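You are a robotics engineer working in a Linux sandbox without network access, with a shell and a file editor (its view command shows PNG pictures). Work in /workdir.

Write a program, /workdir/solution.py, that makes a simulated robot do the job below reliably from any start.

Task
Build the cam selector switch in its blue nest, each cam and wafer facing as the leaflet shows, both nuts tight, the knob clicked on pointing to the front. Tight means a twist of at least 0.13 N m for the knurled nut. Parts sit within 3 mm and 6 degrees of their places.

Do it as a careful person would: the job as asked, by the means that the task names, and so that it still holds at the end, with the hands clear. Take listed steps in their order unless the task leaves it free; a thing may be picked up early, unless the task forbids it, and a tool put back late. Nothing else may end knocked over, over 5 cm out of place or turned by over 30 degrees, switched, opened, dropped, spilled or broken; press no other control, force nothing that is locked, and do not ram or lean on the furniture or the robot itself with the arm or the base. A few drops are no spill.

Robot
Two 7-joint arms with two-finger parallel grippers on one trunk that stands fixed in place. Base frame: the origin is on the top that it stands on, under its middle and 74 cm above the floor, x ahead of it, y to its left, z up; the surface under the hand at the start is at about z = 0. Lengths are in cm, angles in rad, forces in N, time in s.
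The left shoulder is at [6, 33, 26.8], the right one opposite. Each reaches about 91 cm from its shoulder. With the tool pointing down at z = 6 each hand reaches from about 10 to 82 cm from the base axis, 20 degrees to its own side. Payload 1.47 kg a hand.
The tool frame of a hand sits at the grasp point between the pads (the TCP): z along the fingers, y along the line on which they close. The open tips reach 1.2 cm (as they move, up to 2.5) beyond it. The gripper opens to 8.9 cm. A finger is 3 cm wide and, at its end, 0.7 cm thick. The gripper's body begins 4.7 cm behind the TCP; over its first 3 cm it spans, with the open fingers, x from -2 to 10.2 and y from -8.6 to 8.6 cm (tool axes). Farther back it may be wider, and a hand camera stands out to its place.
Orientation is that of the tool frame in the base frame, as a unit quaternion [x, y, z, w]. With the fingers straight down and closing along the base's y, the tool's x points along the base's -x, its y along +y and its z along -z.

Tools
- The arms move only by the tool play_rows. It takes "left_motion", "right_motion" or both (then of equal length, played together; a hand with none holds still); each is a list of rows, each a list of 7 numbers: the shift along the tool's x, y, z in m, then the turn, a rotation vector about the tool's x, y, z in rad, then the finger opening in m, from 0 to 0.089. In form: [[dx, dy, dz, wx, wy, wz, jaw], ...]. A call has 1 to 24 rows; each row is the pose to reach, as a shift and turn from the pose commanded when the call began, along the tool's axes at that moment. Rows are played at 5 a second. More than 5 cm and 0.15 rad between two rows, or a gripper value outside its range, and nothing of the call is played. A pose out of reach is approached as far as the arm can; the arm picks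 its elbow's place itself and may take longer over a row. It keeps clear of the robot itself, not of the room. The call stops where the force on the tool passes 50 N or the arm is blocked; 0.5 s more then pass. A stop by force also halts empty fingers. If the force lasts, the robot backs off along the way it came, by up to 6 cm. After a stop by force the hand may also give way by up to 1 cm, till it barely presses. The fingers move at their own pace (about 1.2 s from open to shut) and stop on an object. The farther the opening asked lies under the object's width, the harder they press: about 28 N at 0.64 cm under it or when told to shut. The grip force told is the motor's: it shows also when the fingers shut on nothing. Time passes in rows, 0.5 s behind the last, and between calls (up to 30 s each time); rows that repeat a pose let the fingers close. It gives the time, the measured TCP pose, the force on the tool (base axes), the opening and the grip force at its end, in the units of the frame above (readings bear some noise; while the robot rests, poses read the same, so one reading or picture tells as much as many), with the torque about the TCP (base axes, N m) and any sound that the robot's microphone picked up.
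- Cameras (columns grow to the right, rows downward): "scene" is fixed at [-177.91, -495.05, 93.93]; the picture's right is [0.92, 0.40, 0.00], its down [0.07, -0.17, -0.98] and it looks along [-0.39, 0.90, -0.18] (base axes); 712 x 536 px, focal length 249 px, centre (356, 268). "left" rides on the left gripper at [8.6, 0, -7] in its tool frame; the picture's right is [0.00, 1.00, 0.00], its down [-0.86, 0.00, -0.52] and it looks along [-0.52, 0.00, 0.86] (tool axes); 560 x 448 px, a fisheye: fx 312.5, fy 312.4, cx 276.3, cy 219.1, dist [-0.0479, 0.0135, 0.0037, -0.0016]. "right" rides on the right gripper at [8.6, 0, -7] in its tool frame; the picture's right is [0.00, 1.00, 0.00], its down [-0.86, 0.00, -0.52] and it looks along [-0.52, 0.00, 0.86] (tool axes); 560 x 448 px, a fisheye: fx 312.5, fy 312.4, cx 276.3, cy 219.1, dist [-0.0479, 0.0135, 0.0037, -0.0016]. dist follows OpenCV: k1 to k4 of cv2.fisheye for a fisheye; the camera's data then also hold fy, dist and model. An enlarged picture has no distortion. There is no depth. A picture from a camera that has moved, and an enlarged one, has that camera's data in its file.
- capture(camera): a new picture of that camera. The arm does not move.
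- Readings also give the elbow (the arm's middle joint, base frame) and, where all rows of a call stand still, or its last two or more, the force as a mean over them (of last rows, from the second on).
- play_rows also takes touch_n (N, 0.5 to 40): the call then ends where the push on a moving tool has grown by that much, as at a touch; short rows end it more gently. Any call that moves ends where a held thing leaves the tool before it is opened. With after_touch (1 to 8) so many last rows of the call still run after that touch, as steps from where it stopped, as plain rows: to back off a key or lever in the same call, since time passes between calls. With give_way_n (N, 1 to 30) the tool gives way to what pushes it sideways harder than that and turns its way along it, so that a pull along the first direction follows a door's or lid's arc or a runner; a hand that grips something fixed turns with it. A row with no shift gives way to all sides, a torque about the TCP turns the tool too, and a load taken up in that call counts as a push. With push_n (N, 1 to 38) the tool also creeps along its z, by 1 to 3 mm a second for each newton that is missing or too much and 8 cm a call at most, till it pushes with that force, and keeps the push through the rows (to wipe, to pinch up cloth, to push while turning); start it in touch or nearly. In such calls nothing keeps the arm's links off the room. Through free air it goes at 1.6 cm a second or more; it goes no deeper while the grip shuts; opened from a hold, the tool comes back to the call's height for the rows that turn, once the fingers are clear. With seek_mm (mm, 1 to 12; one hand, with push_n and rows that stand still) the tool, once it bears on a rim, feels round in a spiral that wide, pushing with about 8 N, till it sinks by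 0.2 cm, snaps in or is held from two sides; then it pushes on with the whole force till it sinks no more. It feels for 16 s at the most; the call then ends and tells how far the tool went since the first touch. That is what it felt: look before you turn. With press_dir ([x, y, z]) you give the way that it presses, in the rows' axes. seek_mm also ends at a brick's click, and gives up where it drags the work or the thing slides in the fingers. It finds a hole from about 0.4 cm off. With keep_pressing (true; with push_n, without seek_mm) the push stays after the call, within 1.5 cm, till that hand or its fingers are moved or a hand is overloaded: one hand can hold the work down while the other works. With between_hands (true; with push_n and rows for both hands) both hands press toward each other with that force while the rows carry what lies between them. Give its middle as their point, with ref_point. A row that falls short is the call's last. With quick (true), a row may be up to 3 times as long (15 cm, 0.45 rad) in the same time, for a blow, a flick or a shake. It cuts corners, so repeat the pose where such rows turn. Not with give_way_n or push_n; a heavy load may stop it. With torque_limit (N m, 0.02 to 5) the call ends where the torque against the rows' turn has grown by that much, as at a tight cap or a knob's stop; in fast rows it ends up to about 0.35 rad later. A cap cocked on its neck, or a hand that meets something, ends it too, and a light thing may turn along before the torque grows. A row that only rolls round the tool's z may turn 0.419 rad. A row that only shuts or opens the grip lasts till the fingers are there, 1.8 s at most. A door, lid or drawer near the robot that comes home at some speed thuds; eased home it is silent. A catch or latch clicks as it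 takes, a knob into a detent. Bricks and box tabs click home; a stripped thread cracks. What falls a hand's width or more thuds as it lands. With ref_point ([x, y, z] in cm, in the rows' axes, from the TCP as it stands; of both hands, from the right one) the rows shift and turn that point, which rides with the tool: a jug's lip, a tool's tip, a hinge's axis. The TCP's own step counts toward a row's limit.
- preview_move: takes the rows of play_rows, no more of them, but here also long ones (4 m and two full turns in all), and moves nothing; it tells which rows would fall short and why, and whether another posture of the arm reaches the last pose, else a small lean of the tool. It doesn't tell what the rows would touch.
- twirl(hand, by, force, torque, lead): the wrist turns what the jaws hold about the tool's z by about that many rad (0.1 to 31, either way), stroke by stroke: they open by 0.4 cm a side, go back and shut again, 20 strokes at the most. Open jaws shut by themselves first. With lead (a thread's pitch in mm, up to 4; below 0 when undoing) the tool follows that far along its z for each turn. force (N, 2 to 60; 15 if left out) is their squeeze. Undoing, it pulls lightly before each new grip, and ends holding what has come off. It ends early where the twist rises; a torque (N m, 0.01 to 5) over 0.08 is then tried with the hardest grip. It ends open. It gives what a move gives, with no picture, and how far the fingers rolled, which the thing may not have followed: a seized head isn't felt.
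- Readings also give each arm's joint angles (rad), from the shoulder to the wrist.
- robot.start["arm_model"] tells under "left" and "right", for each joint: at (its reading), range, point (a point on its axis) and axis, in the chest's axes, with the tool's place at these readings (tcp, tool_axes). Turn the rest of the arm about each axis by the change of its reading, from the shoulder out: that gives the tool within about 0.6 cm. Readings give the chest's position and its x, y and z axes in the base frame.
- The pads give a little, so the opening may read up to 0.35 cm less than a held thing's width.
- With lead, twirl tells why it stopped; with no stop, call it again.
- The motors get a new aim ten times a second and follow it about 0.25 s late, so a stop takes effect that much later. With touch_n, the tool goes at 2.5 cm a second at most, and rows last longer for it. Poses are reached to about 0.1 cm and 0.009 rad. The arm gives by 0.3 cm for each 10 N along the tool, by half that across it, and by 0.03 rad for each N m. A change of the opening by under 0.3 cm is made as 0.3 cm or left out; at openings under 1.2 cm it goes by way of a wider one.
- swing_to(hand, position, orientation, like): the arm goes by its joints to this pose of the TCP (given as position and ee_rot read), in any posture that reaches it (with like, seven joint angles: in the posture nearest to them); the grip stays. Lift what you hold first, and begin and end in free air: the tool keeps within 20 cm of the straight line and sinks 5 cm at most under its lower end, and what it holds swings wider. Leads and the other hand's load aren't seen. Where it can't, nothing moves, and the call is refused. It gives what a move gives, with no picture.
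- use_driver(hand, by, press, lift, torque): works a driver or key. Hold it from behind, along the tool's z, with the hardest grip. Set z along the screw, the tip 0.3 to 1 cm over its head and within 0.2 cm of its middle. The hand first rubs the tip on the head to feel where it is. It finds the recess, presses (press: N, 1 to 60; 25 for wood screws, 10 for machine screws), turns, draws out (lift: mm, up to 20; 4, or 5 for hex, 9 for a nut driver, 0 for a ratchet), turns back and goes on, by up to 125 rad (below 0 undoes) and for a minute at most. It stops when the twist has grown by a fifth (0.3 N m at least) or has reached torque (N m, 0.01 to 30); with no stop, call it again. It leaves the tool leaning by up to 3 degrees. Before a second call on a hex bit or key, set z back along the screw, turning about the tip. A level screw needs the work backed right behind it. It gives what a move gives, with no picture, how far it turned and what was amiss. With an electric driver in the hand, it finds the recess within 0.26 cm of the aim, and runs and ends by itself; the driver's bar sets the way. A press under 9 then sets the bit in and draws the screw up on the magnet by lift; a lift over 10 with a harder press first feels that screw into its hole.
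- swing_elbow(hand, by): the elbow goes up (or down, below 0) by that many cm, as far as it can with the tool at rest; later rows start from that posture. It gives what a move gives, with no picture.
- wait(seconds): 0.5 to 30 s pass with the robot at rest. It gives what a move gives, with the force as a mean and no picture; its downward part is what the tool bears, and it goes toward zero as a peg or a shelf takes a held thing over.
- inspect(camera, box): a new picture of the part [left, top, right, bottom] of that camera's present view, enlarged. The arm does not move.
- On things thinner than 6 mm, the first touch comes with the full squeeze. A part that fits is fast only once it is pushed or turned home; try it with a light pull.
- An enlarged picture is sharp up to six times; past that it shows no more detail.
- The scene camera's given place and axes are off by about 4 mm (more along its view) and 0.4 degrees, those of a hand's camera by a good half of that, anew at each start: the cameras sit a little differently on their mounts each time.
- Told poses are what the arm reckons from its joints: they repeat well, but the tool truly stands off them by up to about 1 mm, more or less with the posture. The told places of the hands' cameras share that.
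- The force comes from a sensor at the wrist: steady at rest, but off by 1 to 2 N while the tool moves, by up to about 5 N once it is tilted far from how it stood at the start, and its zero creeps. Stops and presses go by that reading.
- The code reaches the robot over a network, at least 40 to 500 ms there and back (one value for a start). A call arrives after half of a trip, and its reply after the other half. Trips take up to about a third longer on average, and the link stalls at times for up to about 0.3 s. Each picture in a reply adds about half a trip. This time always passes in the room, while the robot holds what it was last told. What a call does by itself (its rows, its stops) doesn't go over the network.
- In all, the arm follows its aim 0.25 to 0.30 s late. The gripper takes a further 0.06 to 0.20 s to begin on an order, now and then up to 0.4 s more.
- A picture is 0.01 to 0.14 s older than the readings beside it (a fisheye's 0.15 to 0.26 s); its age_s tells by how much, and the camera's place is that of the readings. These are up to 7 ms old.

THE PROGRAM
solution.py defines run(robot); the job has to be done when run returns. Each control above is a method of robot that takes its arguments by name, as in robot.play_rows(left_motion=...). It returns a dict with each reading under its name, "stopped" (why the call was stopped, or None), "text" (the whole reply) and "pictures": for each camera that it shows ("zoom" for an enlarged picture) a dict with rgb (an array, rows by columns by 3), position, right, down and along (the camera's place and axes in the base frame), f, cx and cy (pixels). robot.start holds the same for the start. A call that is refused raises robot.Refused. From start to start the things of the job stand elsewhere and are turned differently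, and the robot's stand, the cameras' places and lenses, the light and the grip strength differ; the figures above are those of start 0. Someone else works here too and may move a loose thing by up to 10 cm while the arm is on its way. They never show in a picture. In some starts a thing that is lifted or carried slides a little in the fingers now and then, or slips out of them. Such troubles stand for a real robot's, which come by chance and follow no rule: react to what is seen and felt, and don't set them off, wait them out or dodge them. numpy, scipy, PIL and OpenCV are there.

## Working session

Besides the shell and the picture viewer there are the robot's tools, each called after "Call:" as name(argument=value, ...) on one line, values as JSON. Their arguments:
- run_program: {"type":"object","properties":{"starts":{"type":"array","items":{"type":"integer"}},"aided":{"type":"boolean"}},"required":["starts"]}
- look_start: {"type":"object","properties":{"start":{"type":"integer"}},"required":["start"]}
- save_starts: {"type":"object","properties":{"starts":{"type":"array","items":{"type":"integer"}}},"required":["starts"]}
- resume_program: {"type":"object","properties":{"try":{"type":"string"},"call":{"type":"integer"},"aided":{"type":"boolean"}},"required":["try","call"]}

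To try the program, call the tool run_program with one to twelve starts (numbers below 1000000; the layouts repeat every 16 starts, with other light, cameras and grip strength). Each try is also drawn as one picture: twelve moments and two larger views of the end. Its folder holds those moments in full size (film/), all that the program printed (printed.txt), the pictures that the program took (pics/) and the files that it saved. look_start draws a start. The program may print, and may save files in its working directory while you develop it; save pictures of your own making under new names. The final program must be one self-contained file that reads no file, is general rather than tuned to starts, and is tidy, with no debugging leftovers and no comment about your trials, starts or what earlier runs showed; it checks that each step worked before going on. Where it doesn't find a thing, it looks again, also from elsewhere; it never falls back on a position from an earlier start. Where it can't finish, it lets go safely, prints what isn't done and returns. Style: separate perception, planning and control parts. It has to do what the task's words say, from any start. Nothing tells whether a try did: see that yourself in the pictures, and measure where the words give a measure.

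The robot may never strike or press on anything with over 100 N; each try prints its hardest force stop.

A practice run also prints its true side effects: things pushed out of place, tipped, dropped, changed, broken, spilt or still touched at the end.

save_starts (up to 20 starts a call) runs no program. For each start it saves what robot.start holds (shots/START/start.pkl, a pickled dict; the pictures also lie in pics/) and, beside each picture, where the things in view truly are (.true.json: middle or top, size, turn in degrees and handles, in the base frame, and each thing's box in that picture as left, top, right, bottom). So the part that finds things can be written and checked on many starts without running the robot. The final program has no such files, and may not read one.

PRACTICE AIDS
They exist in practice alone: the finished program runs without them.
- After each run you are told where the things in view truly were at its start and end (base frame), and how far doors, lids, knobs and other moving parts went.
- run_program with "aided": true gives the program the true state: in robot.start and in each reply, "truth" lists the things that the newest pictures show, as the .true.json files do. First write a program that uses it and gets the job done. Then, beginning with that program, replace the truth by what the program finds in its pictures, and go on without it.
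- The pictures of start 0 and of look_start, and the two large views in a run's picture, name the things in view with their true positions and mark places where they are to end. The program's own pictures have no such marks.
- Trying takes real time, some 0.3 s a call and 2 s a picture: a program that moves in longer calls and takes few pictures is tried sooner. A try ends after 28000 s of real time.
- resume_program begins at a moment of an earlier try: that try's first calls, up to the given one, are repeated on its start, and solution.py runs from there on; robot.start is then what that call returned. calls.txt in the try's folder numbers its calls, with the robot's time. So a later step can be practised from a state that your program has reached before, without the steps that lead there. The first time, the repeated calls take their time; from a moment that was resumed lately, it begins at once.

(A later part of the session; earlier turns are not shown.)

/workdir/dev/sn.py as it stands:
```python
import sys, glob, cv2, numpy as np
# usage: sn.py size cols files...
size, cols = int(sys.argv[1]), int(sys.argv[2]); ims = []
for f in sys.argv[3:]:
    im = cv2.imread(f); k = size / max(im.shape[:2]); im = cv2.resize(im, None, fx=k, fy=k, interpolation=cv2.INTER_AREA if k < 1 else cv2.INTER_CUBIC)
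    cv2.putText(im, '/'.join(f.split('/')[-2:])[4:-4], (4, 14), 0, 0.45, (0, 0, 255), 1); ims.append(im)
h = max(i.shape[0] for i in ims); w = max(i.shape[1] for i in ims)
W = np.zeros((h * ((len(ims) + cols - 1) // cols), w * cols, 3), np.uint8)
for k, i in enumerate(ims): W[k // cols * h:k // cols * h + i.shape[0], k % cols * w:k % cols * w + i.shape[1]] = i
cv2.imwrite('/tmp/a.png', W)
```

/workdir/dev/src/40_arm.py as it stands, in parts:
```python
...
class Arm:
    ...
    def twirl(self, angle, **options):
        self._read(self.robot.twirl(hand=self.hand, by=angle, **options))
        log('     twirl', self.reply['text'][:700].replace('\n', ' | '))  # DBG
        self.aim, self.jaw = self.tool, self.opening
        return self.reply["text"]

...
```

```bash
cd /workdir; sed 's/  */ /g' runs/015_start0/log.txt | awk '/PICK nut/{f=1} f' | grep -v "swing \[" | cut -c1-620 | awk 'NR>=12 && NR<=34'; echo ......; sed 's/  */ /g' runs/015_start0/log.txt | awk '/PICK knob/{f=1} f' | cut -c1-900 | tail -24
```

```text
 l t 519.4 [30.550 0.260 20.010 | yaw 89.84 tilt -0.24 -0.08] miss [ 0.091 0.031 -0.01 ] F [ 0.4 0.2 -0.1] gap 1.96 
 l t 521.7 [30.600 0.330 14.100 | yaw 89.84 tilt -0.24 -0.08] miss [ 0.02 -0.019 0.006] F [0.5 0.8 0. ] gap 1.96 
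 held share 1.00 change [-0.003 -0.026 0.012 -0.028 -0.001 0. ] dev [0.01 0.051 0.052 0.012 0.014 0. ]
 anchor [30.547 -2.928 1.229 | yaw -90.11 tilt -0.02 -0.17] share 0.98 dev [0.008 0.013 0.025 0.002 0.004 0.002]
 snap s032_over
 l t 523.0 [30.540 0.330 13.030 | yaw 89.92 tilt -0.16 -2.11] miss [-0.054 0.015 0.033] F [0.3 0.4 0.3] gap 1.96 
 l t 526.4 [30.530 0.240 12.080 | yaw 89.84 tilt -0.08 -2.03] miss [ 0.022 0.024 -0.399] F [-0.8 -0.2 0. ] gap 1.96 stopped in row 14 (left hand): the force on the tool changed by as much as was asked; the commanded pose now lies on the row's line, as far along as the tool got 
 nut left 0.60
 snap s033_nut
 twirl clock: 587.7 | left_position: [30.59, 0.27, 11.85] | left_ee_rot: [0.265, 0.964, 0.009, -0.003] | left_force: [0.6, 1.3, 0.0] | left_mean force: [0.57, 1.16, 0.01] | left_moment: [-0.02, 0.09, -0.01] | left_finger_gap: 3.04 | left_grasp_force: 0.0 | left_joint angles: [0.597, -0.024, 0.335, 2.407, -0.003, 0.773, -2.744] | left_elbow: [8.5, 29.2, 56.19] | right_position: [12.04, -78.01, 30.01] | right_ee_rot: [0.766, -0.643, 0.0, -0.001] | right_force: [0.9, -0.6, -1.0] | right_mean force: [0.84, -0.44, -1.17] | right_moment: [0.09, 0.14, -0.02] | right_finger_gap: 8.87 | right_grasp_force: 0.0 | right_join
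 nut left 0.37 [30.590 0.270 11.850 | yaw -30.74 tilt 0.06 -1.09]
 twirl clock: 657.6 | left_position: [30.65, 0.29, 11.77] | left_ee_rot: [0.185, 0.983, 0.003, 0.0] | left_force: [0.6, 0.0, -0.5] | left_mean force: [0.62, 0.12, -0.3] | left_moment: [0.02, 0.12, -0.03] | left_finger_gap: 2.96 | left_grasp_force: 0.0 | left_joint angles: [0.527, -0.031, 0.4, 2.421, 0.012, 0.754, -2.597] | left_elbow: [8.4, 29.3, 56.2] | right_position: [12.04, -78.01, 30.01] | right_ee_rot: [0.766, -0.643, 0.0, -0.001] | right_force: [1.4, -0.6, -1.2] | right_mean force: [1.12, -0.52, -0.99] | right_moment: [0.09, 0.22, -0.02] | right_finger_gap: 8.87 | right_grasp_force: 0.0 | right_joint angle
 nut left 0.29 [30.650 0.290 11.770 | yaw -21.32 tilt -0.06 -0.34]
 twirl clock: 681.4 | left_position: [30.62, 0.28, 11.7] | left_ee_rot: [0.711, -0.703, 0.003, -0.005] | left_force: [0.1, -0.1, 0.0] | left_mean force: [-0.29, -0.03, -0.06] | left_moment: [0.05, 0.03, -0.02] | left_finger_gap: 2.96 | left_grasp_force: 0.1 | left_joint angles: [0.487, -0.035, 0.443, 2.428, 0.007, 0.742, -0.635] | left_elbow: [8.21, 29.31, 56.31] | right_position: [12.04, -78.01, 30.01] | right_ee_rot: [0.766, -0.643, 0.0, -0.001] | right_force: [1.0, -0.3, -1.1] | right_mean force: [1.07, -0.48, -0.94] | right_moment: [0.04, 0.16, -0.02] | right_finger_gap: 8.87 | right_grasp_force: 0.1 | right_
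 nut left 0.22 [30.620 0.280 11.700 | yaw 90.65 tilt -0.65 -0.17]
 twirl clock: 693.6 | left_position: [30.64, 0.36, 11.67] | left_ee_rot: [-0.645, 0.764, -0.001, 0.003] | left_force: [0.4, -0.1, -0.2] | left_mean force: [0.02, -0.25, -0.12] | left_moment: [0.03, 0.08, -0.03] | left_finger_gap: 2.99 | left_grasp_force: 0.0 | left_joint angles: [0.489, -0.035, 0.436, 2.428, 0.014, 0.744, -0.824] | left_elbow: [8.3, 29.3, 56.18] | right_position: [12.04, -78.01, 30.01] | right_ee_rot: [0.766, -0.643, 0.0, -0.001] | right_force: [0.9, -0.4, -1.1] | right_mean force: [1.02, -0.51, -0.99] | right_moment: [0.07, 0.15, -0.02] | right_finger_gap: 8.87 | right_grasp_force: 0.0 | right_j
 nut left 0.19 [30.640 0.360 11.670 | yaw 80.34 tilt -0.34 -0.13]
 twirl clock: 705.5 | left_position: [30.68, 0.38, 11.62] | left_ee_rot: [-0.576, 0.818, 0.0, 0.001] | left_force: [0.1, -0.2, -0.2] | left_mean force: [-0.34, -0.37, -0.12] | left_moment: [0.06, 0.03, -0.02] | left_finger_gap: 2.99 | left_grasp_force: 0.1 | left_joint angles: [0.492, -0.031, 0.433, 2.426, 0.016, 0.745, -1.002] | left_elbow: [8.3, 29.3, 56.18] | right_position: [12.04, -78.01, 30.01] | right_ee_rot: [0.766, -0.643, 0.0, -0.001] | right_force: [1.3, -0.4, -1.1] | right_mean force: [1.19, -0.54, -1.05] | right_moment: [0.07, 0.22, -0.02] | right_finger_gap: 8.87 | right_grasp_force: 0.1 | right_joi
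 nut left 0.14 [30.680 0.380 11.620 | yaw 70.30 tilt -0.09 -0.07]
 snap s034_nut
 l t 707.1 [30.680 0.380 11.620 | yaw 70.30 tilt -0.09 -0.07] miss [0. 0. 0.] F [-0.1 -0.3 -0.2] gap 2.4 
 l t 708.1 [30.660 0.420 15.660 | yaw 70.30 tilt -0.09 -0.07] miss [-0.031 0.032 -0.04 ] F [ 0.2 -0.2 -0.1] gap 2.4 
 l t 710.4 [30.670 0.400 15.660 | yaw 70.30 tilt -0.09 -0.07] miss [-0.016 0.016 -0.04 ] F [ 0.1 -0.2 -0.1] gap 8.84 
......
left_joint angles: [-0.88, -0.099, -0.529, 1.929, -0.054, 1.302, 0.007]
left_elbow: [5.0, 35.88, 56.4]
right_position: [30.36, -2.91, 12.42]
right_ee_rot: [0.078, 0.993, -0.002, 0.093]
right_force: [-10.7, -14.9, 34.9]
right_mean force: [-9.9, -13.67, 31.9]
right_moment: [-0.26, 0.35, -0.03]
right_finger_gap: 3.52
right_grasp_force: 27.8
right_joint angles: [0.717, -0.171, 0.237, 2.58, -0.204, 0.648, -1.873]
right_elbow: [5.19, -32.0, 56.52]
right joints allow a turn about the tool's z of: [5.76, -1.222]
chest position: [-0.0, 0.01, 26.79]
chest axes: [[1.0, 0.0, 0.0004], [0.0, 1.0, 0.0], [-0.0004, 0.0, 1.0]]
 r t 971.6 [30.340 -2.950 12.450 | yaw -8.98 tilt -10.57 0.94] miss [ 0.008 -0.042 -0.032] F [ 0.8 -1.1 -0.3] gap 3.96 
 r t 972.8 [30.470 -2.980 14.810 | yaw -8.98 tilt -10.57 0.94] miss [ 0.18 -0.069 1.604] F [ 0.9 -0.8 -1. ] gap 3.96 
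 r t 974.8 [30.470 -2.980 14.800 | yaw -8.98 tilt -10.57 0.94] miss [ 0.002 -0. 0.01 ] F [ 1. -0.6 -1. ] gap 8.87 
 seated share 0.96 [-0.02 0.07 0.179 0.003 -0.004 0.027]
 snap s044_seat
 r t 976.0 [29.420 -2.920 20.060 | yaw -8.98 tilt -10.44 1.05] miss [ 0.059 -0.038 -0.073] F [ 1.5 -0.9 -1. ] gap 8.87 
 swing [-0.135 -0.812 0.516 2.276 0.366 1.606 0.25 ] off 0.02
 r t 979.4 [28.100 -15.030 34.060 | yaw 180.00 tilt 0.00 0.00] miss [ 0.1 0.03 -0.06] F [ 1.6 -0.4 -0.9] gap 8.87 
 swing [-0.927 -0.097 -0.488 1.928 -0.047 1.299 0. ] off 0.05
 r t 981.3 [11.800 -78.080 29.920 | yaw 99.66 tilt -0.24 -0.10] miss [0.045 0.211 0.08 ] F [ 1.2 -1.2 -0.5] gap 8.87 
```

```bash
cd /workdir; for s in 0 8 9; do echo == $s; sed 's/  */ /g' runs/015_start$s/log.txt | grep -E "PICK|TROUBLE|refused|preview|swing \[" | grep -B4 TROUBLE | cut -c1-230 | grep -v "^--" | head -36; done
```

```text
== 0
 swing [ 0.489 -0.337 0.337 2.154 0.117 1.303 -0.4 ] off 0.01
 swing refused [16.021 16.354 20.000 | yaw -84.76 tilt 1.04 -11.34] [-0.126 0.417 1.577 2.143 -0.496 0.856 0.05 ]
 swing refused [16.021 16.354 20.000 | yaw -84.76 tilt 1.04 -11.34] [-0.363 -0.128 1.685 2.159 0.269 0.795 -0.5 ]
 swing refused [16.021 16.354 30.000 | yaw -84.76 tilt 1.04 -11.34] [ 0.257 -0.135 1.034 1.959 0.213 1.072 -0.45 ]
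TROUBLE the right arm did not get to the wafer
PICK wafer left [15.663 20.251 -0.005 | yaw -84.76 tilt 0.00 0.00] hold [0.228 -0.000 2.821 | yaw 180.00 tilt 5.72 -0.00] cost 10.1
 swing [-0.135 -0.812 0.516 2.276 0.366 1.606 0.25 ] off 0.01
 swing [-0.927 -0.097 -0.488 1.928 -0.047 1.299 0. ] off 0.05
TROUBLE the left arm did not get to the wafer
PICK wafer left [15.663 20.251 -0.005 | yaw -84.76 tilt 0.00 0.00] hold [0.228 0.000 2.821 | yaw 0.00 tilt 5.72 0.00] cost 14.5
TROUBLE the left arm did not get to the wafer
 swing [-0.216 -0.846 0.555 2.271 0.407 1.63 0.2 ] off 0.03
 swing refused [16.024 16.314 20.000 | yaw -84.76 tilt 1.04 -11.34] [-0.673 -0.032 2.017 2.165 0.13 0.776 -0.4 ]
 swing [-0.235 -0.711 0.496 1.918 0.329 1.856 0.25 ] off 0.03
 swing refused [16.024 16.314 20.000 | yaw -84.76 tilt 1.04 -11.34] [-0.116 0.54 1.608 2.13 -0.642 0.918 0.15 ]
TROUBLE the right arm did not get to the wafer
PICK wafer right [15.663 20.251 -0.005 | yaw -84.76 tilt 0.00 0.00] hold [0.454 -0.000 2.935 | yaw 180.00 tilt 11.38 -0.00] cost 18.4
 swing [-0.327 -0.221 1.625 2.151 0.397 0.824 2.55 ] off 0.04
 swing [ 0.496 -0.379 0.303 2.524 0.333 0.859 2.15 ] off 0.02
PICK blue cam right [19.305 -31.671 -0.021 | yaw -84.05 tilt 0.00 0.00] hold [0.336 0.490 3.117 | yaw -90.00 tilt 0.00 11.38] cost 16.1
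TROUBLE the right arm did not get to the blue cam
 swing [-0.136 -0.812 0.517 2.276 0.367 1.606 0.25 ] off 0.02
 swing [1.186 0.831 0.111 0.914 0.115 1.442 1.35 ] off 0.02
 swing [ 0.33 -0.227 0.559 2.372 0.338 0.831 2.25 ] off 0.01
PICK wafer left [25.806 41.857 -0.106 | yaw -140.01 tilt 0.00 0.00] hold [0.000 0.000 2.683 | yaw 180.00 tilt 0.00 0.00] cost 6.5
TROUBLE the left arm did not get to the wafer
 swing [ 0.741 -0.33 0.081 2.457 0.034 1.013 -0.25 ] off 0.02
PICK knob right [25.231 -43.324 0.021 | yaw 45.00 tilt 0.00 0.00] hold [0.000 0.000 3.035 | yaw -90.00 tilt 0.00 0.00] cost 5.3
 swing [-1.337 -1.207 0.653 2.793 0.606 1.489 2.8 ] off 0.02
 preview right hand would fall short: row 1 (row 1: the arm would meet the robot's body; short by 4.0 cm and 0.0 rad; another posture of the arm reaches the last pose)
TROUBLE the right arm did not get to the knob
== 8
 swing [-0.136 -0.812 0.516 2.276 0.367 1.605 0.25 ] off 0.01
 swing [ 0.802 -1.033 0.157 2.843 0.244 1.499 -2.6 ] off 0.04
 swing [ 0.16 -0.975 0.279 2.852 0.455 1.214 -1.4 ] off 0.01
PICK red cam right [16.549 -38.643 0.102 | yaw -53.00 tilt 0.00 0.00] hold [0.336 0.931 2.917 | yaw 90.00 tilt 0.00 11.38] cost 24.1
TROUBLE the right arm did not get to the red cam
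PICK red cam right [16.549 -38.643 0.102 | yaw -53.00 tilt 0.00 0.00] hold [0.336 0.931 2.917 | yaw -90.00 tilt 0.00 11.38] cost 28.8
TROUBLE the right arm did not get to the red cam
PICK red cam right [16.549 -38.643 0.102 | yaw -53.00 tilt 0.00 0.00] hold [0.336 1.372 2.917 | yaw 90.00 tilt 0.00 11.38] cost 33.2
TROUBLE the right arm did not get to the red cam
PICK red cam right [16.549 -38.643 0.102 | yaw -53.00 tilt 0.00 0.00] hold [0.336 1.372 2.917 | yaw -90.00 tilt 0.00 11.38] cost 38.1
TROUBLE the right arm did not get to the red cam
 preview left hand would fall short: row 1 (row 1: the arm would meet the other arm; short by 5.2 cm and 0.0 rad; no clear posture reaches the last pose from here)
 swing [ 0.613 -0.662 0.05 2.296 0.031 1.507 0.65 ] off 0.01
 swing [-1.54 -0.846 2.335 1.171 1.092 1.412 1.4 ] off 0.04
 preview left hand would fall short: row 1 (row 1: the arm would meet the other arm; short by 5.4 cm and 0.0 rad; no clear posture reaches the last pose from here)
TROUBLE the left arm did not get to the red cam
 preview left hand would fall short: row 1 (row 1: the arm would meet the other arm; short by 5.2 cm and 0.0 rad; no clear posture reaches the last pose from here)
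 swing [ 0.764 0.806 0.764 0.951 -0.061 1.347 1.95 ] off 0.02
 swing [ 0.627 0.881 0.884 1.23 -0.186 1.091 1.95 ] off 0.05
 preview left hand would fall short: row 1 (row 1: the arm would meet the robot's body; short by 4.9 cm and 0.0 rad; no clear posture reaches the last pose from here)
TROUBLE the left arm did not get to the red cam
PICK red cam right [16.549 -38.643 0.102 | yaw -53.00 tilt 0.00 0.00] hold [0.429 0.248 2.942 | yaw -150.00 tilt 9.86 5.69] cost 28.2
 swing [-0.136 -0.812 0.516 2.276 0.367 1.605 0.25 ] off 0.01
 swing [-0.931 -0.097 -0.484 1.929 -0.047 1.299 -0. ] off 0.05
TROUBLE the right arm did not get to the red cam
 preview left hand would fall short: row 1 (row 1: the arm would meet the robot's body; short by 5.4 cm and 0.0 rad; no clear posture reaches the last pose from here)
 swing [-1.588 0.831 2.602 2.273 -0.39 1.619 1.15 ] off 0.03
 swing [-1.497 -0.9 2.298 1.073 1.039 1.425 1.5 ] off 0.01
 preview left hand would fall short: row 1 (row 1: the arm would meet the other arm; short by 9.4 cm and 0.0 rad; no clear posture reaches the last pose from here)
TROUBLE the left arm did not get to the red cam
== 9
PICK base left [11.369 -8.260 -0.060 | yaw 171.75 tilt 0.00 0.00] hold [0.000 0.000 10.067 | yaw 0.00 tilt 0.00 0.00] cost 2.0
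 swing [ 0.803 -0.179 0.613 2.282 0.121 1.01 1.2 ] off 0.02
 swing [ 0.877 -0.218 0.526 2.206 0.121 1.128 0.9 ] off 0.01
 swing [ 0.877 -0.218 0.526 2.206 0.121 1.128 -1.1 ] off 0.02
TROUBLE the base slipped out of the fingers
 swing [ 0.475 -0.093 0.486 2.217 0.053 1.006 2.5 ] off 0.04
PICK red cam right [12.718 -19.507 0.005 | yaw -67.17 tilt 0.00 0.00] hold [0.336 0.246 3.006 | yaw 90.00 tilt 0.00 5.72] cost 15.0
 swing [-0.136 -0.811 0.516 2.276 0.366 1.605 0.25 ] off 0.01
 swing [-0.933 -0.097 -0.482 1.928 -0.046 1.299 -0. ] off 0.05
TROUBLE the right arm did not get to the red cam
 swing refused [30.503 -3.463 20.000 | yaw 89.89 tilt -0.14 -11.54] [ 1.862 0.092 -0.854 2.028 -0.044 1.224 -0.55 ]
 swing refused [30.503 -3.463 30.000 | yaw 89.89 tilt -0.14 -11.54] [ 2.367 0.039 -1.352 1.801 -0.071 1.504 -0.55 ]
 swing refused [30.503 -3.463 20.000 | yaw 89.89 tilt -0.14 -11.54] [-0.302 0.389 1.476 2.005 -0.476 1.334 -0.2 ]
 swing refused [30.503 -3.463 30.000 | yaw 89.89 tilt -0.14 -11.54] [ 2.367 0.039 -1.352 1.801 -0.071 1.504 -0.55 ]
TROUBLE the left arm did not get to the nest
 swing [ 1.646 -0.392 -1.152 2.279 2.841 -1.089 -1.85 ] off 0.03
 swing refused [30.505 -2.732 20.000 | yaw -89.96 tilt 0.02 5.38] [ 0.286 0.463 0.899 1.685 2.785 -1.093 -0.3 ]
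 swing [ 1.697 -0.532 -1.003 2.069 2.793 -1.41 -1.7 ] off 0.01
 swing refused [30.505 -2.732 20.000 | yaw -89.96 tilt 0.02 5.38] [ 0.286 0.463 0.899 1.685 2.785 -1.093 -0.3 ]
TROUBLE the left arm did not get to the nest
PICK wafer left [30.553 23.979 -0.028 | yaw -144.78 tilt 0.23 0.01] hold [-0.228 0.000 2.621 | yaw 180.00 tilt -5.72 0.00] cost 7.7
 swing [ 1.797 -0.402 -1.302 2.218 2.812 -1.107 1.3 ] off 0.03
 swing [ 1.606 -0.426 -0.952 2.235 2.77 -1.189 -1.65 ] off 0.0
 swing [ 1.564 -0.402 -0.931 2.232 2.795 -1.18 2.6 ] off 0.09
TROUBLE the wafer is no longer where it was
PICK wafer left [23.348 28.541 -0.034 | yaw -142.42 tilt 0.00 0.00] hold [0.000 0.000 2.483 | yaw 180.00 tilt 0.00 0.00] cost 9.5
 swing [ 1.186 -0.61 -0.6 2.579 2.773 -1.114 1.5 ] off 0.06
TROUBLE the left arm did not get to the nest
 swing [ 1.584 -0.433 -0.932 2.37 2.747 -1.072 1.55 ] off 0.04
PICK wafer left [29.016 23.993 -0.002 | yaw -142.41 tilt -0.02 -0.06] hold [-0.454 0.000 2.935 | yaw 0.00 tilt -11.38 0.00] cost 8.1
TROUBLE the left arm did not get to the wafer
 swing refused [29.010 23.973 20.000 | yaw -142.41 tilt -0.02 -0.06] [ 1.684 0.621 -0.698 1.404 0.404 1.261 0.3 ]
 swing refused [29.010 23.973 20.000 | yaw -142.41 tilt -0.02 -0.06] [-1.377 -0.669 2.311 1.397 0.497 1.29 0.25 ]
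 swing [-0.217 -0.845 0.556 2.271 0.407 1.629 0.2 ] off 0.02
 swing refused [29.010 23.973 20.000 | yaw -142.41 tilt -0.02 -0.06] [-1.377 -0.669 2.311 1.397 0.497 1.29 0.25 ]
TROUBLE the right arm did not get to the wafer
```

```bash
cd /workdir; sed 's/  */ /g' runs/015_start6/log.txt | awk '/PICK red/{f=1} f' | grep -E "PICK|TROUBLE|refused|preview|lying|snap|candidate|gap 2" | cut -c1-170 | head -50; sed 's/  */ /g' runs/015_start0/log.txt | awk '/PICK knob/{f=1} f' | grep -vE "^(left|right|chest)" | cut -c1-260 | tail -26 | head -22; python3 dev/sn.py 440 4 runs/015_start6/s00[4-7]*.jpg runs/015_start0/s03[2-4]*.jpg runs/015_start0/s044*.jpg
```

```text
PICK red cam left [8.610 -24.822 0.010 | yaw -54.15 tilt 0.00 0.00] hold [-0.694 0.400 3.108 | yaw -30.00 tilt -23.79 13.73] cost 17.3
 lying [8.672 -24.978 -0.023 | yaw -55.39 tilt 0.00 0.00] share 1.00
 snap s004_pick
 l t 164.2 [8.640 -24.210 3.080 | yaw -85.48 tilt -2.26 27.50] miss [-0.026 0.03 0.02 ] F [-0.2 0.2 0.1] gap 2.28 
 l t 165.6 [8.600 -24.130 3.850 | yaw -85.48 tilt -2.26 27.50] miss [ 0.397 -0.003 0.621] F [-0.3 0.1 -0.2] gap 2.28 
 l t 167.8 [7.910 -15.330 19.990 | yaw -85.48 tilt -2.26 27.50] miss [-0.035 0.035 0.031] F [-0.3 0. -0.2] gap 2.28 
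 swing refused [27.959 -23.002 20.000 | yaw -84.23 tilt -2.86 27.44] [1.074 0.199 0.11 2.069 0.299 0.407 2.6 ]
 swing refused [27.959 -23.002 30.000 | yaw -84.23 tilt -2.86 27.44] [ 1.493 0.09 -0.343 1.913 0.284 0.68 2.65 ]
 swing refused [27.959 -23.002 20.000 | yaw -84.23 tilt -2.86 27.44] [ 1.862 0.266 -0.714 2.038 0.666 0.492 2.35 ]
 swing refused [27.959 -23.002 30.000 | yaw -84.23 tilt -2.86 27.44] [ 1.493 0.09 -0.343 1.913 0.284 0.68 2.65 ]
 swing refused [27.959 -23.002 20.000 | yaw -84.23 tilt -2.86 27.44] [-0.977 -0.399 2.072 2.01 0.912 0.602 2.2 ]
 swing refused [27.959 -23.002 30.000 | yaw -84.23 tilt -2.86 27.44] [-0.82 -0.252 1.884 1.89 0.596 0.762 2.45 ]
 swing refused [27.959 -23.002 30.000 | yaw -84.23 tilt -2.86 27.44] [0.288 0.133 0.91 1.92 0.061 0.658 2.8 ]
 candidate wafer 0.64 0.93 [38.656 33.941 -0.185 | yaw -61.82 tilt 0.00 0.00]
 candidate wafer 0.63 0.92 [12.572 20.056 -0.091 | yaw -82.42 tilt 0.00 0.00]
 candidate wafer 0.58 0.93 [24.467 31.527 -0.074 | yaw -83.54 tilt 0.00 0.00]
 candidate wafer 0.52 0.93 [26.788 20.524 -0.015 | yaw -94.29 tilt 0.00 0.00]
 candidate plate 0.51 0.97 [11.283 -5.735 0.014 | yaw 98.83 tilt 2.35 -1.39]
 candidate red cam 0.39 0.96 [29.025 -41.079 -0.051 | yaw -94.68 tilt 0.00 0.00]
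 candidate yellow cam 0.36 0.77 [33.157 -27.165 0.003 | yaw 79.42 tilt 0.00 0.00]
 candidate blue cam 0.78 0.98 [19.454 -37.548 -0.056 | yaw -70.81 tilt 0.00 0.00]
 candidate green cam 0.72 0.99 [20.644 -19.008 -0.009 | yaw -2.45 tilt 0.00 0.00]
 candidate knob 0.64 0.88 [16.243 -47.311 -0.036 | yaw -105.00 tilt 0.00 0.00]
 candidate nut 0.80 1.00 [37.426 -10.027 0.038 | yaw 0.00 tilt 0.00 0.00]
PICK red cam right [29.025 -41.079 -0.051 | yaw -94.68 tilt 0.00 0.00] hold [0.000 0.000 2.894 | yaw 30.00 tilt 0.00 0.00] cost 6.6
 lying [29.137 -40.930 -0.003 | yaw -89.99 tilt 0.00 0.00] share 0.04
 snap s005_pick
 candidate red cam 0.45 0.96 [26.699 -32.058 -0.039 | yaw -101.04 tilt 0.00 0.00]
 candidate yellow cam 0.31 0.68 [33.199 -27.337 -0.087 | yaw -72.99 tilt 0.00 0.00]
 candidate blue cam 0.81 0.97 [19.435 -37.606 -0.077 | yaw -73.25 tilt 0.00 0.00]
 candidate knob 0.68 0.88 [16.221 -47.366 -0.007 | yaw -105.00 tilt 0.00 0.00]
TROUBLE the red cam is no longer where it was
 snap s006_heldbad
 l t 265.4 [23.140 48.750 3.030 | yaw -99.63 tilt 4.50 27.19] miss [-0.018 0.014 -0.021] F [0. 0. 0.1] gap 2.86 
 l t 267.5 [24.580 57.930 20.010 | yaw -99.63 tilt 4.41 27.13] miss [-0.051 -0.068 0.016] F [ 0.1 -0.1 0.2] gap 2.86 
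PICK red cam left [26.699 -32.058 -0.039 | yaw -101.04 tilt 0.00 0.00] hold [0.000 0.000 2.894 | yaw -150.00 tilt 0.00 0.00] cost 7.6
 l t 280.3 [28.000 14.980 33.980 | yaw 180.00 tilt -0.11 -0.23] miss [0. 0.02 0.02] F [ 0.2 0. -0.3] gap 2.86 
 l t 283.7 [26.770 -32.030 20.040 | yaw 109.12 tilt -0.07 -0.09] miss [-0.004 -0.076 -0.04 ] F [ 0.2 0. -0.2] gap 2.86 
 lying [26.659 -32.125 0.017 | yaw -101.78 tilt 0.00 0.00] share 1.00
 snap s007_pick
 l t 292.3 [26.660 -32.130 2.920 | yaw 108.14 tilt -0.16 -0.03] miss [ 0.005 0. -0.009] F [ 0.2 -0.3 0.2] gap 2.28 
 l t 293.6 [26.670 -32.070 4.450 | yaw 108.14 tilt -0.16 -0.03] miss [-0.048 -0.028 -0.039] F [0.3 0. 0. ] gap 2.28 
 l t 295.6 [26.670 -32.160 20.040 | yaw 108.14 tilt -0.16 -0.03] miss [ 0.037 0. -0.04 ] F [ 0.2 -0.2 0.1] gap 2.28 
 l t 298.1 [25.510 -8.010 19.970 | yaw 29.66 tilt 0.22 0.06] miss [-0.033 0.047 0.03 ] F [ 0.1 -0.1 0. ] gap 2.28 
 l t 299.8 [25.510 -8.090 15.750 | yaw 29.66 tilt 0.22 0.06] miss [ 0.007 -0.023 0.033] F [ 0.2 -0.1 0.2] gap 2.28 
 snap s008_over
 l t 301.1 [25.470 -8.000 14.870 | yaw 29.66 tilt 0.22 0.06] miss [ 0.002 0.018 -0.006] F [ 0.1 -0.2 0. ] gap 2.28 
 l t 304.0 [25.490 -8.000 13.750 | yaw 29.66 tilt 0.25 -0.05] miss [-0.016 0.01 0.014] F [ 0.2 -0.1 0. ] gap 2.28 
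 l t 309.3 [25.510 -8.060 7.020 | yaw 29.66 tilt 0.64 0.29] miss [-0.005 -0.04 -0.016] F [-0.1 -0.2 0. ] gap 2.28 
 l t 310.8 [25.500 -8.050 7.010 | yaw 29.66 tilt 0.52 0.26] miss [-0.001 -0.026 -0.006] F [ 0.1 -0.2 0.1] gap 2.75 
 anchor [30.511 -2.958 1.235 | yaw -90.12 tilt -0.01 -0.15] share 1.00 dev [0.073 0.009 0.068 0.005 0.005 0.019]
 snap s042_over
 r t 953.4 [29.980 -2.960 16.380 | yaw -8.87 tilt -10.29 1.60] miss [-0.037 -0.037 -0.025] F [ 1.1 -1.2 -0.9] gap 3.55 
 held share 0.97 change [ 0.009 0.032 -0.02 0.001 -0.002 0.001] dev [0.019 0.005 0.015 0.003 0.003 0.004]
 anchor [30.506 -2.968 1.246 | yaw -90.06 tilt -0.00 -0.14] share 0.96 dev [0.084 0.016 0.07 0.005 0.005 0.017]
 snap s043_over
 r t 954.5 [29.920 -2.980 15.400 | yaw -8.98 tilt -10.33 1.04] miss [-0.011 -0.055 -0.018] F [ 1.3 -0.8 -1.1] gap 3.55 
 r t 959.6 [29.970 -2.900 13.570 | yaw -8.98 tilt -10.33 1.04] miss [-0.147 0.037 -0.553] F [ 1. -0.8 -0.7] gap 3.55 stopped in row 22 (right hand): the force on the tool changed by as much as was asked; the commanded pose now lies on the row's line, as far al
 knob left 0.27
 r t 962.8 [30.110 -2.850 13.570 | yaw -8.98 tilt -10.55 1.17] miss [-0.128 0.071 0.024] F [-4.2 -5.6 14.2] gap 3.55 
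 knob left 0.27 clock: 962.8
 r t 966.0 [30.100 -2.900 13.330 | yaw -9.11 tilt -10.77 1.32] miss [-0.083 0.018 0.259] F [-7.1 -9.3 23.1] gap 3.52 
 knob left 0.03 clock: 966.0
heard: snap
 r t 969.2 [30.360 -2.910 12.420 | yaw -8.98 tilt -10.56 1.06] miss [-0.172 0.039 1.201] F [-10.7 -14.9 34.9] gap 3.52 
 knob left -0.88 clock: 969.2
 r t 971.6 [30.340 -2.950 12.450 | yaw -8.98 tilt -10.57 0.94] miss [ 0.008 -0.042 -0.032] F [ 0.8 -1.1 -0.3] gap 3.96 
 r t 972.8 [30.470 -2.980 14.810 | yaw -8.98 tilt -10.57 0.94] miss [ 0.18 -0.069 1.604] F [ 0.9 -0.8 -1. ] gap 3.96 
 r t 974.8 [30.470 -2.980 14.800 | yaw -8.98 tilt -10.57 0.94] miss [ 0.002 -0. 0.01 ] F [ 1. -0.6 -1. ] gap 8.87 
 seated share 0.96 [-0.02 0.07 0.179 0.003 -0.004 0.027]
 snap s044_seat
 r t 976.0 [29.420 -2.920 20.060 | yaw -8.98 tilt -10.44 1.05] miss [ 0.059 -0.038 -0.073] F [ 1.5 -0.9 -1. ] gap 8.87 
```

View /tmp/a.png

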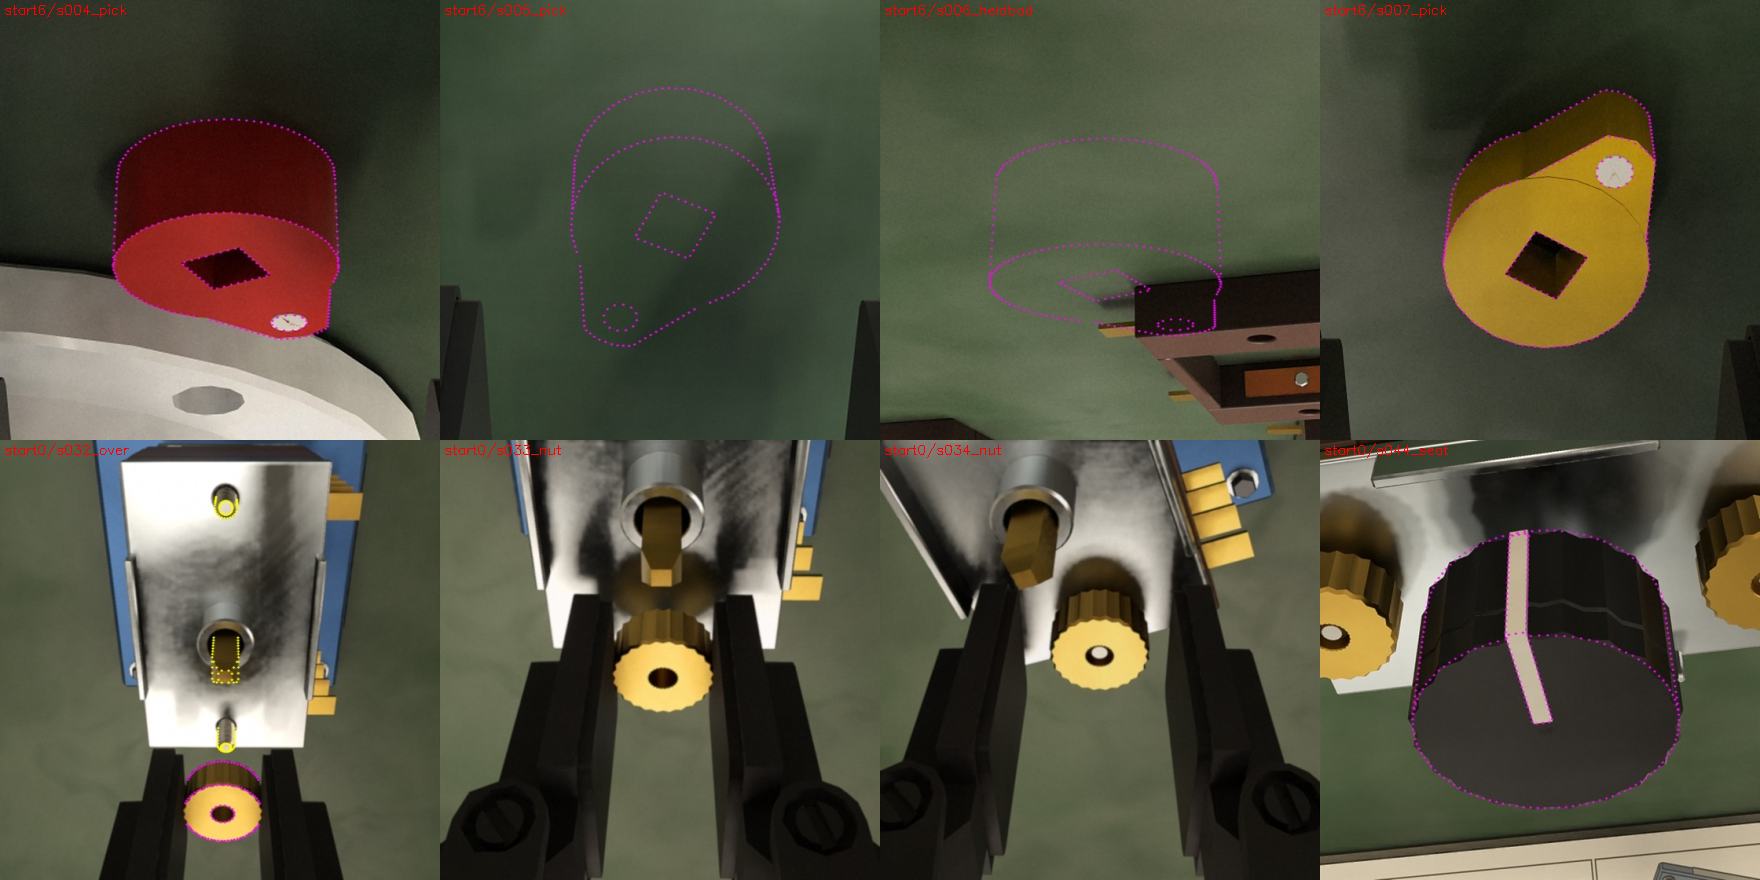

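```bash
cd /workdir; sed 's/  */ /g' runs/015_start6/log.txt | awk '/PICK red/{f=1} f' | cut -c1-150 | head -32 | grep -v refused; grep -n "swing_to" runs/015_start6/calls.txt | sed -n 24,36p; sed 's/  */ /g' runs/015_start9/log.txt | awk '/PICK base/{f=1} f' | cut -c1-200 | grep -v candidate | sed -n 7,24p
```

```text
PICK red cam left [8.610 -24.822 0.010 | yaw -54.15 tilt 0.00 0.00] hold [-0.694 0.400 3.108 | yaw -30.00 tilt -23.79 13.73] cost 17.3
 l t 149.1 [25.510 -8.020 20.030 | yaw -90.32 tilt 0.16 -0.32] miss [ 0.052 -0.007 -0.03 ] F [-0.1 0.1 -0.4] gap 8.87 
 swing [ 2.283 -0.254 -0.771 2.514 -0.553 0.353 -2.65 ] off 0.01
 l t 156.0 [7.590 -14.870 20.010 | yaw -84.14 tilt -2.66 27.38] miss [-0.022 -0. 0.001] F [-0.1 0.1 -0.1] gap 8.87 
 l t 158.6 [8.340 -22.330 6.150 | yaw -84.48 tilt -2.74 27.38] miss [ 0.043 -0.015 0.022] F [-0.3 0.2 -0.2] gap 3.33 
 lying [8.672 -24.978 -0.023 | yaw -55.39 tilt 0.00 0.00] share 1.00
 snap s004_pick
 l t 159.8 [8.490 -22.970 5.290 | yaw -85.48 tilt -2.26 27.50] miss [ 0.01 -0.02 -0.018] F [-0.4 0.1 -0.3] gap 3.33 
 l t 162.3 [8.640 -24.220 3.070 | yaw -85.48 tilt -2.26 27.50] miss [-0.03 0.029 0.033] F [-0.2 0.2 0. ] gap 3.33 
 l t 164.2 [8.640 -24.210 3.080 | yaw -85.48 tilt -2.26 27.50] miss [-0.026 0.03 0.02 ] F [-0.2 0.2 0.1] gap 2.28 
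 l t 165.6 [8.600 -24.130 3.850 | yaw -85.48 tilt -2.26 27.50] miss [ 0.397 -0.003 0.621] F [-0.3 0.1 -0.2] gap 2.28 
 l t 167.8 [7.910 -15.330 19.990 | yaw -85.48 tilt -2.26 27.50] miss [-0.035 0.035 0.031] F [-0.3 0. -0.2] gap 2.28 
 l t 171.5 [7.920 -15.360 19.960 | yaw -85.40 tilt -2.28 27.48] miss [-0.048 0.042 0.072] F [-0.3 0. -0.3] gap 8.84 
 swing [ 0.612 -0.662 0.05 2.296 0.031 1.507 0.65 ] off 0.03
 l t 176.6 [28.020 15.040 34.020 | yaw -179.89 tilt -0.11 0.23] miss [ 0.02 -0.04 -0.02] F [-0.3 0. -0.1] gap 8.84 
 swing [-0.377 -0.442 -0.028 2.231 -0.012 1.352 -0.4 ] off 0.01
 l t 178.8 [37.980 47.070 31.030 | yaw -179.89 tilt -0.11 0.23] miss [-0.02 -0.07 -0.03] F [-0.1 0. -0.2] gap 8.84 
 l t 179.7 [37.970 47.030 31.040 | yaw 180.00 tilt -0.11 0.11] miss [-0.03 -0.03 -0.04] F [-0.1 0. -0.2] gap 8.84 
 swing [-0.644 -0.885 -0.011 2.499 -0.008 1.527 -1.15 ] off 0.01
 l t 181.7 [23.970 46.970 30.940 | yaw 151.04 tilt 0.03 0.11] miss [-0.012 0.041 0.06 ] F [ 0.1 0.2 -0.1] gap 8.84 
 l t 182.6 [24.010 46.980 30.960 | yaw 151.18 tilt 0.17 0.19] miss [0.018 0.013 0.04 ] F [ 0. 0. -0.1] gap 8.84 
 swing [ 0.79 -0.648 0.085 2.373 0.052 1.416 0.85 ] off 0.02
 l t 185.9 [23.940 9.970 30.970 | yaw -179.89 tilt -0.23 -0.00] miss [-0.06 0.03 0.03] F [ 0. 0.4 -0.1] gap 8.84 
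 l t 186.8 [23.970 10.000 30.990 | yaw -179.89 tilt -0.23 -0.00] miss [-0.03 0. 0.01] F [ 0. 0.3 -0.1] gap 8.84 
 swing [ 0.498 -0.397 -0.008 2.195 -0.003 1.343 -2.55 ] off 0.03
89:89 156.0 s swing_to
99:99 176.6 s swing_to
100:100 178.8 s swing_to
103:103 181.7 s swing_to
106:106 185.9 s swing_to
109:109 191.7 s swing_to
113:113 198.8 s swing_to
114:114 201.0 s swing_to
117:117 204.6 s swing_to
120:120 208.9 s swing_to
123:123 214.7 s swing_to
126:126 234.4 s swing_to
133:133 243.9 s swing_to
 snap s001_pick
 l t 117.0 [11.350 -8.270 12.650 | yaw 171.28 tilt -0.01 -0.11] miss [-0.023 0.042 -0.055] F [-0.2 0. -0.2] gap 1.95 
 l t 119.4 [11.410 -8.200 10.050 | yaw 171.17 tilt -0.02 -0.23] miss [ 0.026 -0.037 0.045] F [-0.2 -0.2 -0.3] gap 1.95 
 l t 121.2 [11.400 -8.220 10.160 | yaw 171.17 tilt -0.02 -0.23] miss [ 0.019 -0.015 -0.065] F [-0.1 -0.1 0.2] gap 0.61 
 l t 122.4 [11.360 -8.250 11.630 | yaw 171.17 tilt -0.02 -0.23] miss [-0.016 0.02 -0.035] F [-0.4 -0.6 -1.8] gap 0.61 
 l t 123.6 [11.360 -8.180 20.030 | yaw 171.17 tilt -0.01 -0.11] miss [-0.027 -0.049 -0.03 ] F [ 0.3 -0.7 0.1] gap 0.0 stopped in row 3 (left hand): the held thing left the tool; the commanded pose is 
 l t 126.0 [11.390 -8.190 20.040 | yaw 171.17 tilt -0.02 -0.23] miss [ 0.031 0.005 -0.01 ] F [ 0.1 -0.4 -0.1] gap 8.9 
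 swing [ 0.877 -0.218 0.526 2.206 0.121 1.128 0.9 ] off 0.01
 l t 127.2 [11.380 -8.150 24.010 | yaw 154.71 tilt -0.09 0.14] miss [ 0.005 -0.036 -0.01 ] F [-0.3 -0.3 -0.1] gap 8.9 
 l t 128.0 [11.380 -8.150 23.970 | yaw 154.82 tilt -0.11 0.02] miss [ 0.005 -0.036 0.03 ] F [-0.3 -0.6 -0.2] gap 8.9 
 swing [ 0.877 -0.218 0.526 2.206 0.121 1.128 -1.1 ] off 0.02
 l t 131.1 [11.370 -8.170 24.010 | yaw 40.13 tilt 0.11 0.04] miss [-0.014 0.001 -0.01 ] F [-0.3 -0.4 -0.3] gap 8.9 
 l t 131.9 [11.370 -8.170 24.020 | yaw 40.24 tilt 0.11 0.04] miss [-0.014 0.001 -0.02 ] F [-0.3 -0.5 -0.4] gap 8.9 
TROUBLE the base slipped out of the fingers
PICK base left [11.122 -9.186 -0.002 | yaw 172.43 tilt 0.00 0.00] hold [0.000 0.000 10.067 | yaw 0.00 tilt 0.00 0.00] cost 1.8
 swing [ 0.88 -0.137 0.552 2.252 0.085 1.008 1.25 ] off 0.03
 l t 136.5 [11.150 -9.200 20.020 | yaw 172.32 tilt 0.23 -0.02] miss [ 0.029 0.01 -0.02 ] F [ 0.2 -0.3 -0.4] gap 8.9 
 l t 138.1 [11.140 -9.130 13.520 | yaw 172.32 tilt 0.11 -0.01] miss [ 0.01 -0.058 0.046] F [-0.3 -0.4 -0.3] gap 1.95 
```

```bash
cd /workdir; grep -n -B3 -A1 "twirl" runs/015_start0/calls.txt | head -12; cat > solution.py <<'E'
def brief(r):
    return ' | '.join(l for l in r['text'].split('\n') if not l.startswith(('left_', 'right_', 'chest')))
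def run(robot):
    print(sorted(robot.start.keys()))
    for k in range(5):
        r = robot.twirl(hand='left', by=31, lead=0.8, torque=0.2)
        print(r['left_position'], r['left_force'], r['left_moment'], r['stopped'], brief(r), [k for k in r if not k.startswith(('left_', 'right_', 'chest'))])
        if 'tight' in r['text'] or k == 3: break
E
```

```text
312-312 523.0 s play_rows
313-313 526.4 s play_rows
314-314 526.5 s inspect
315:315 587.7 s twirl
316:316 657.6 s twirl
317:317 681.4 s twirl
318:318 693.6 s twirl
319:319 705.5 s twirl
320-320 705.6 s inspect
--
341-341 735.7 s play_rows
342-342 739.1 s play_rows
```

```bash
cd /workdir; ls; ls runs | tail -20; cat solution.py; wc -l dev/src/*.py; cat dev/build.sh
```

```text
__pycache__
dev
pics
runs
shots
solution.py
start0
010_start8
011_start10
011_start11
011_start12
011_start13
011_start14
011_start15
011_start9
012_start16
012_start27
012_start28
012_start29
012_start30
013_start0
014_start0
014_start8
015_start0
015_start6
015_start8
015_start9
def brief(r):
    return ' | '.join(l for l in r['text'].split('\n') if not l.startswith(('left_', 'right_', 'chest')))
def run(robot):
    print(sorted(robot.start.keys()))
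    for k in range(5):
        r = robot.twirl(hand='left', by=31, lead=0.8, torque=0.2)
        print(r['left_position'], r['left_force'], r['left_moment'], r['stopped'], brief(r), [k for k in r if not k.startswith(('left_', 'right_', 'chest'))])
        if 'tight' in r['text'] or k == 3: break
   88 dev/src/00_head.py
  220 dev/src/10_shapes.py
  192 dev/src/20_fit.py
  210 dev/src/22_detect.py
   80 dev/src/24_scene.py
   91 dev/src/30_kin.py
  217 dev/src/32_plan.py
  148 dev/src/40_arm.py
  334 dev/src/50_job.py
 1580 total
#!/bin/bash
# usage: build.sh [extra dev files] | build.sh final
cd /workdir
if [ "$1" = final ]; then cat dev/src/*.py | grep -v DBG > solution.py
else cat dev/src/*.py dev/dbg.py "$@" > solution.py; fi
python3 -m py_compile solution.py && wc -l solution.py
```

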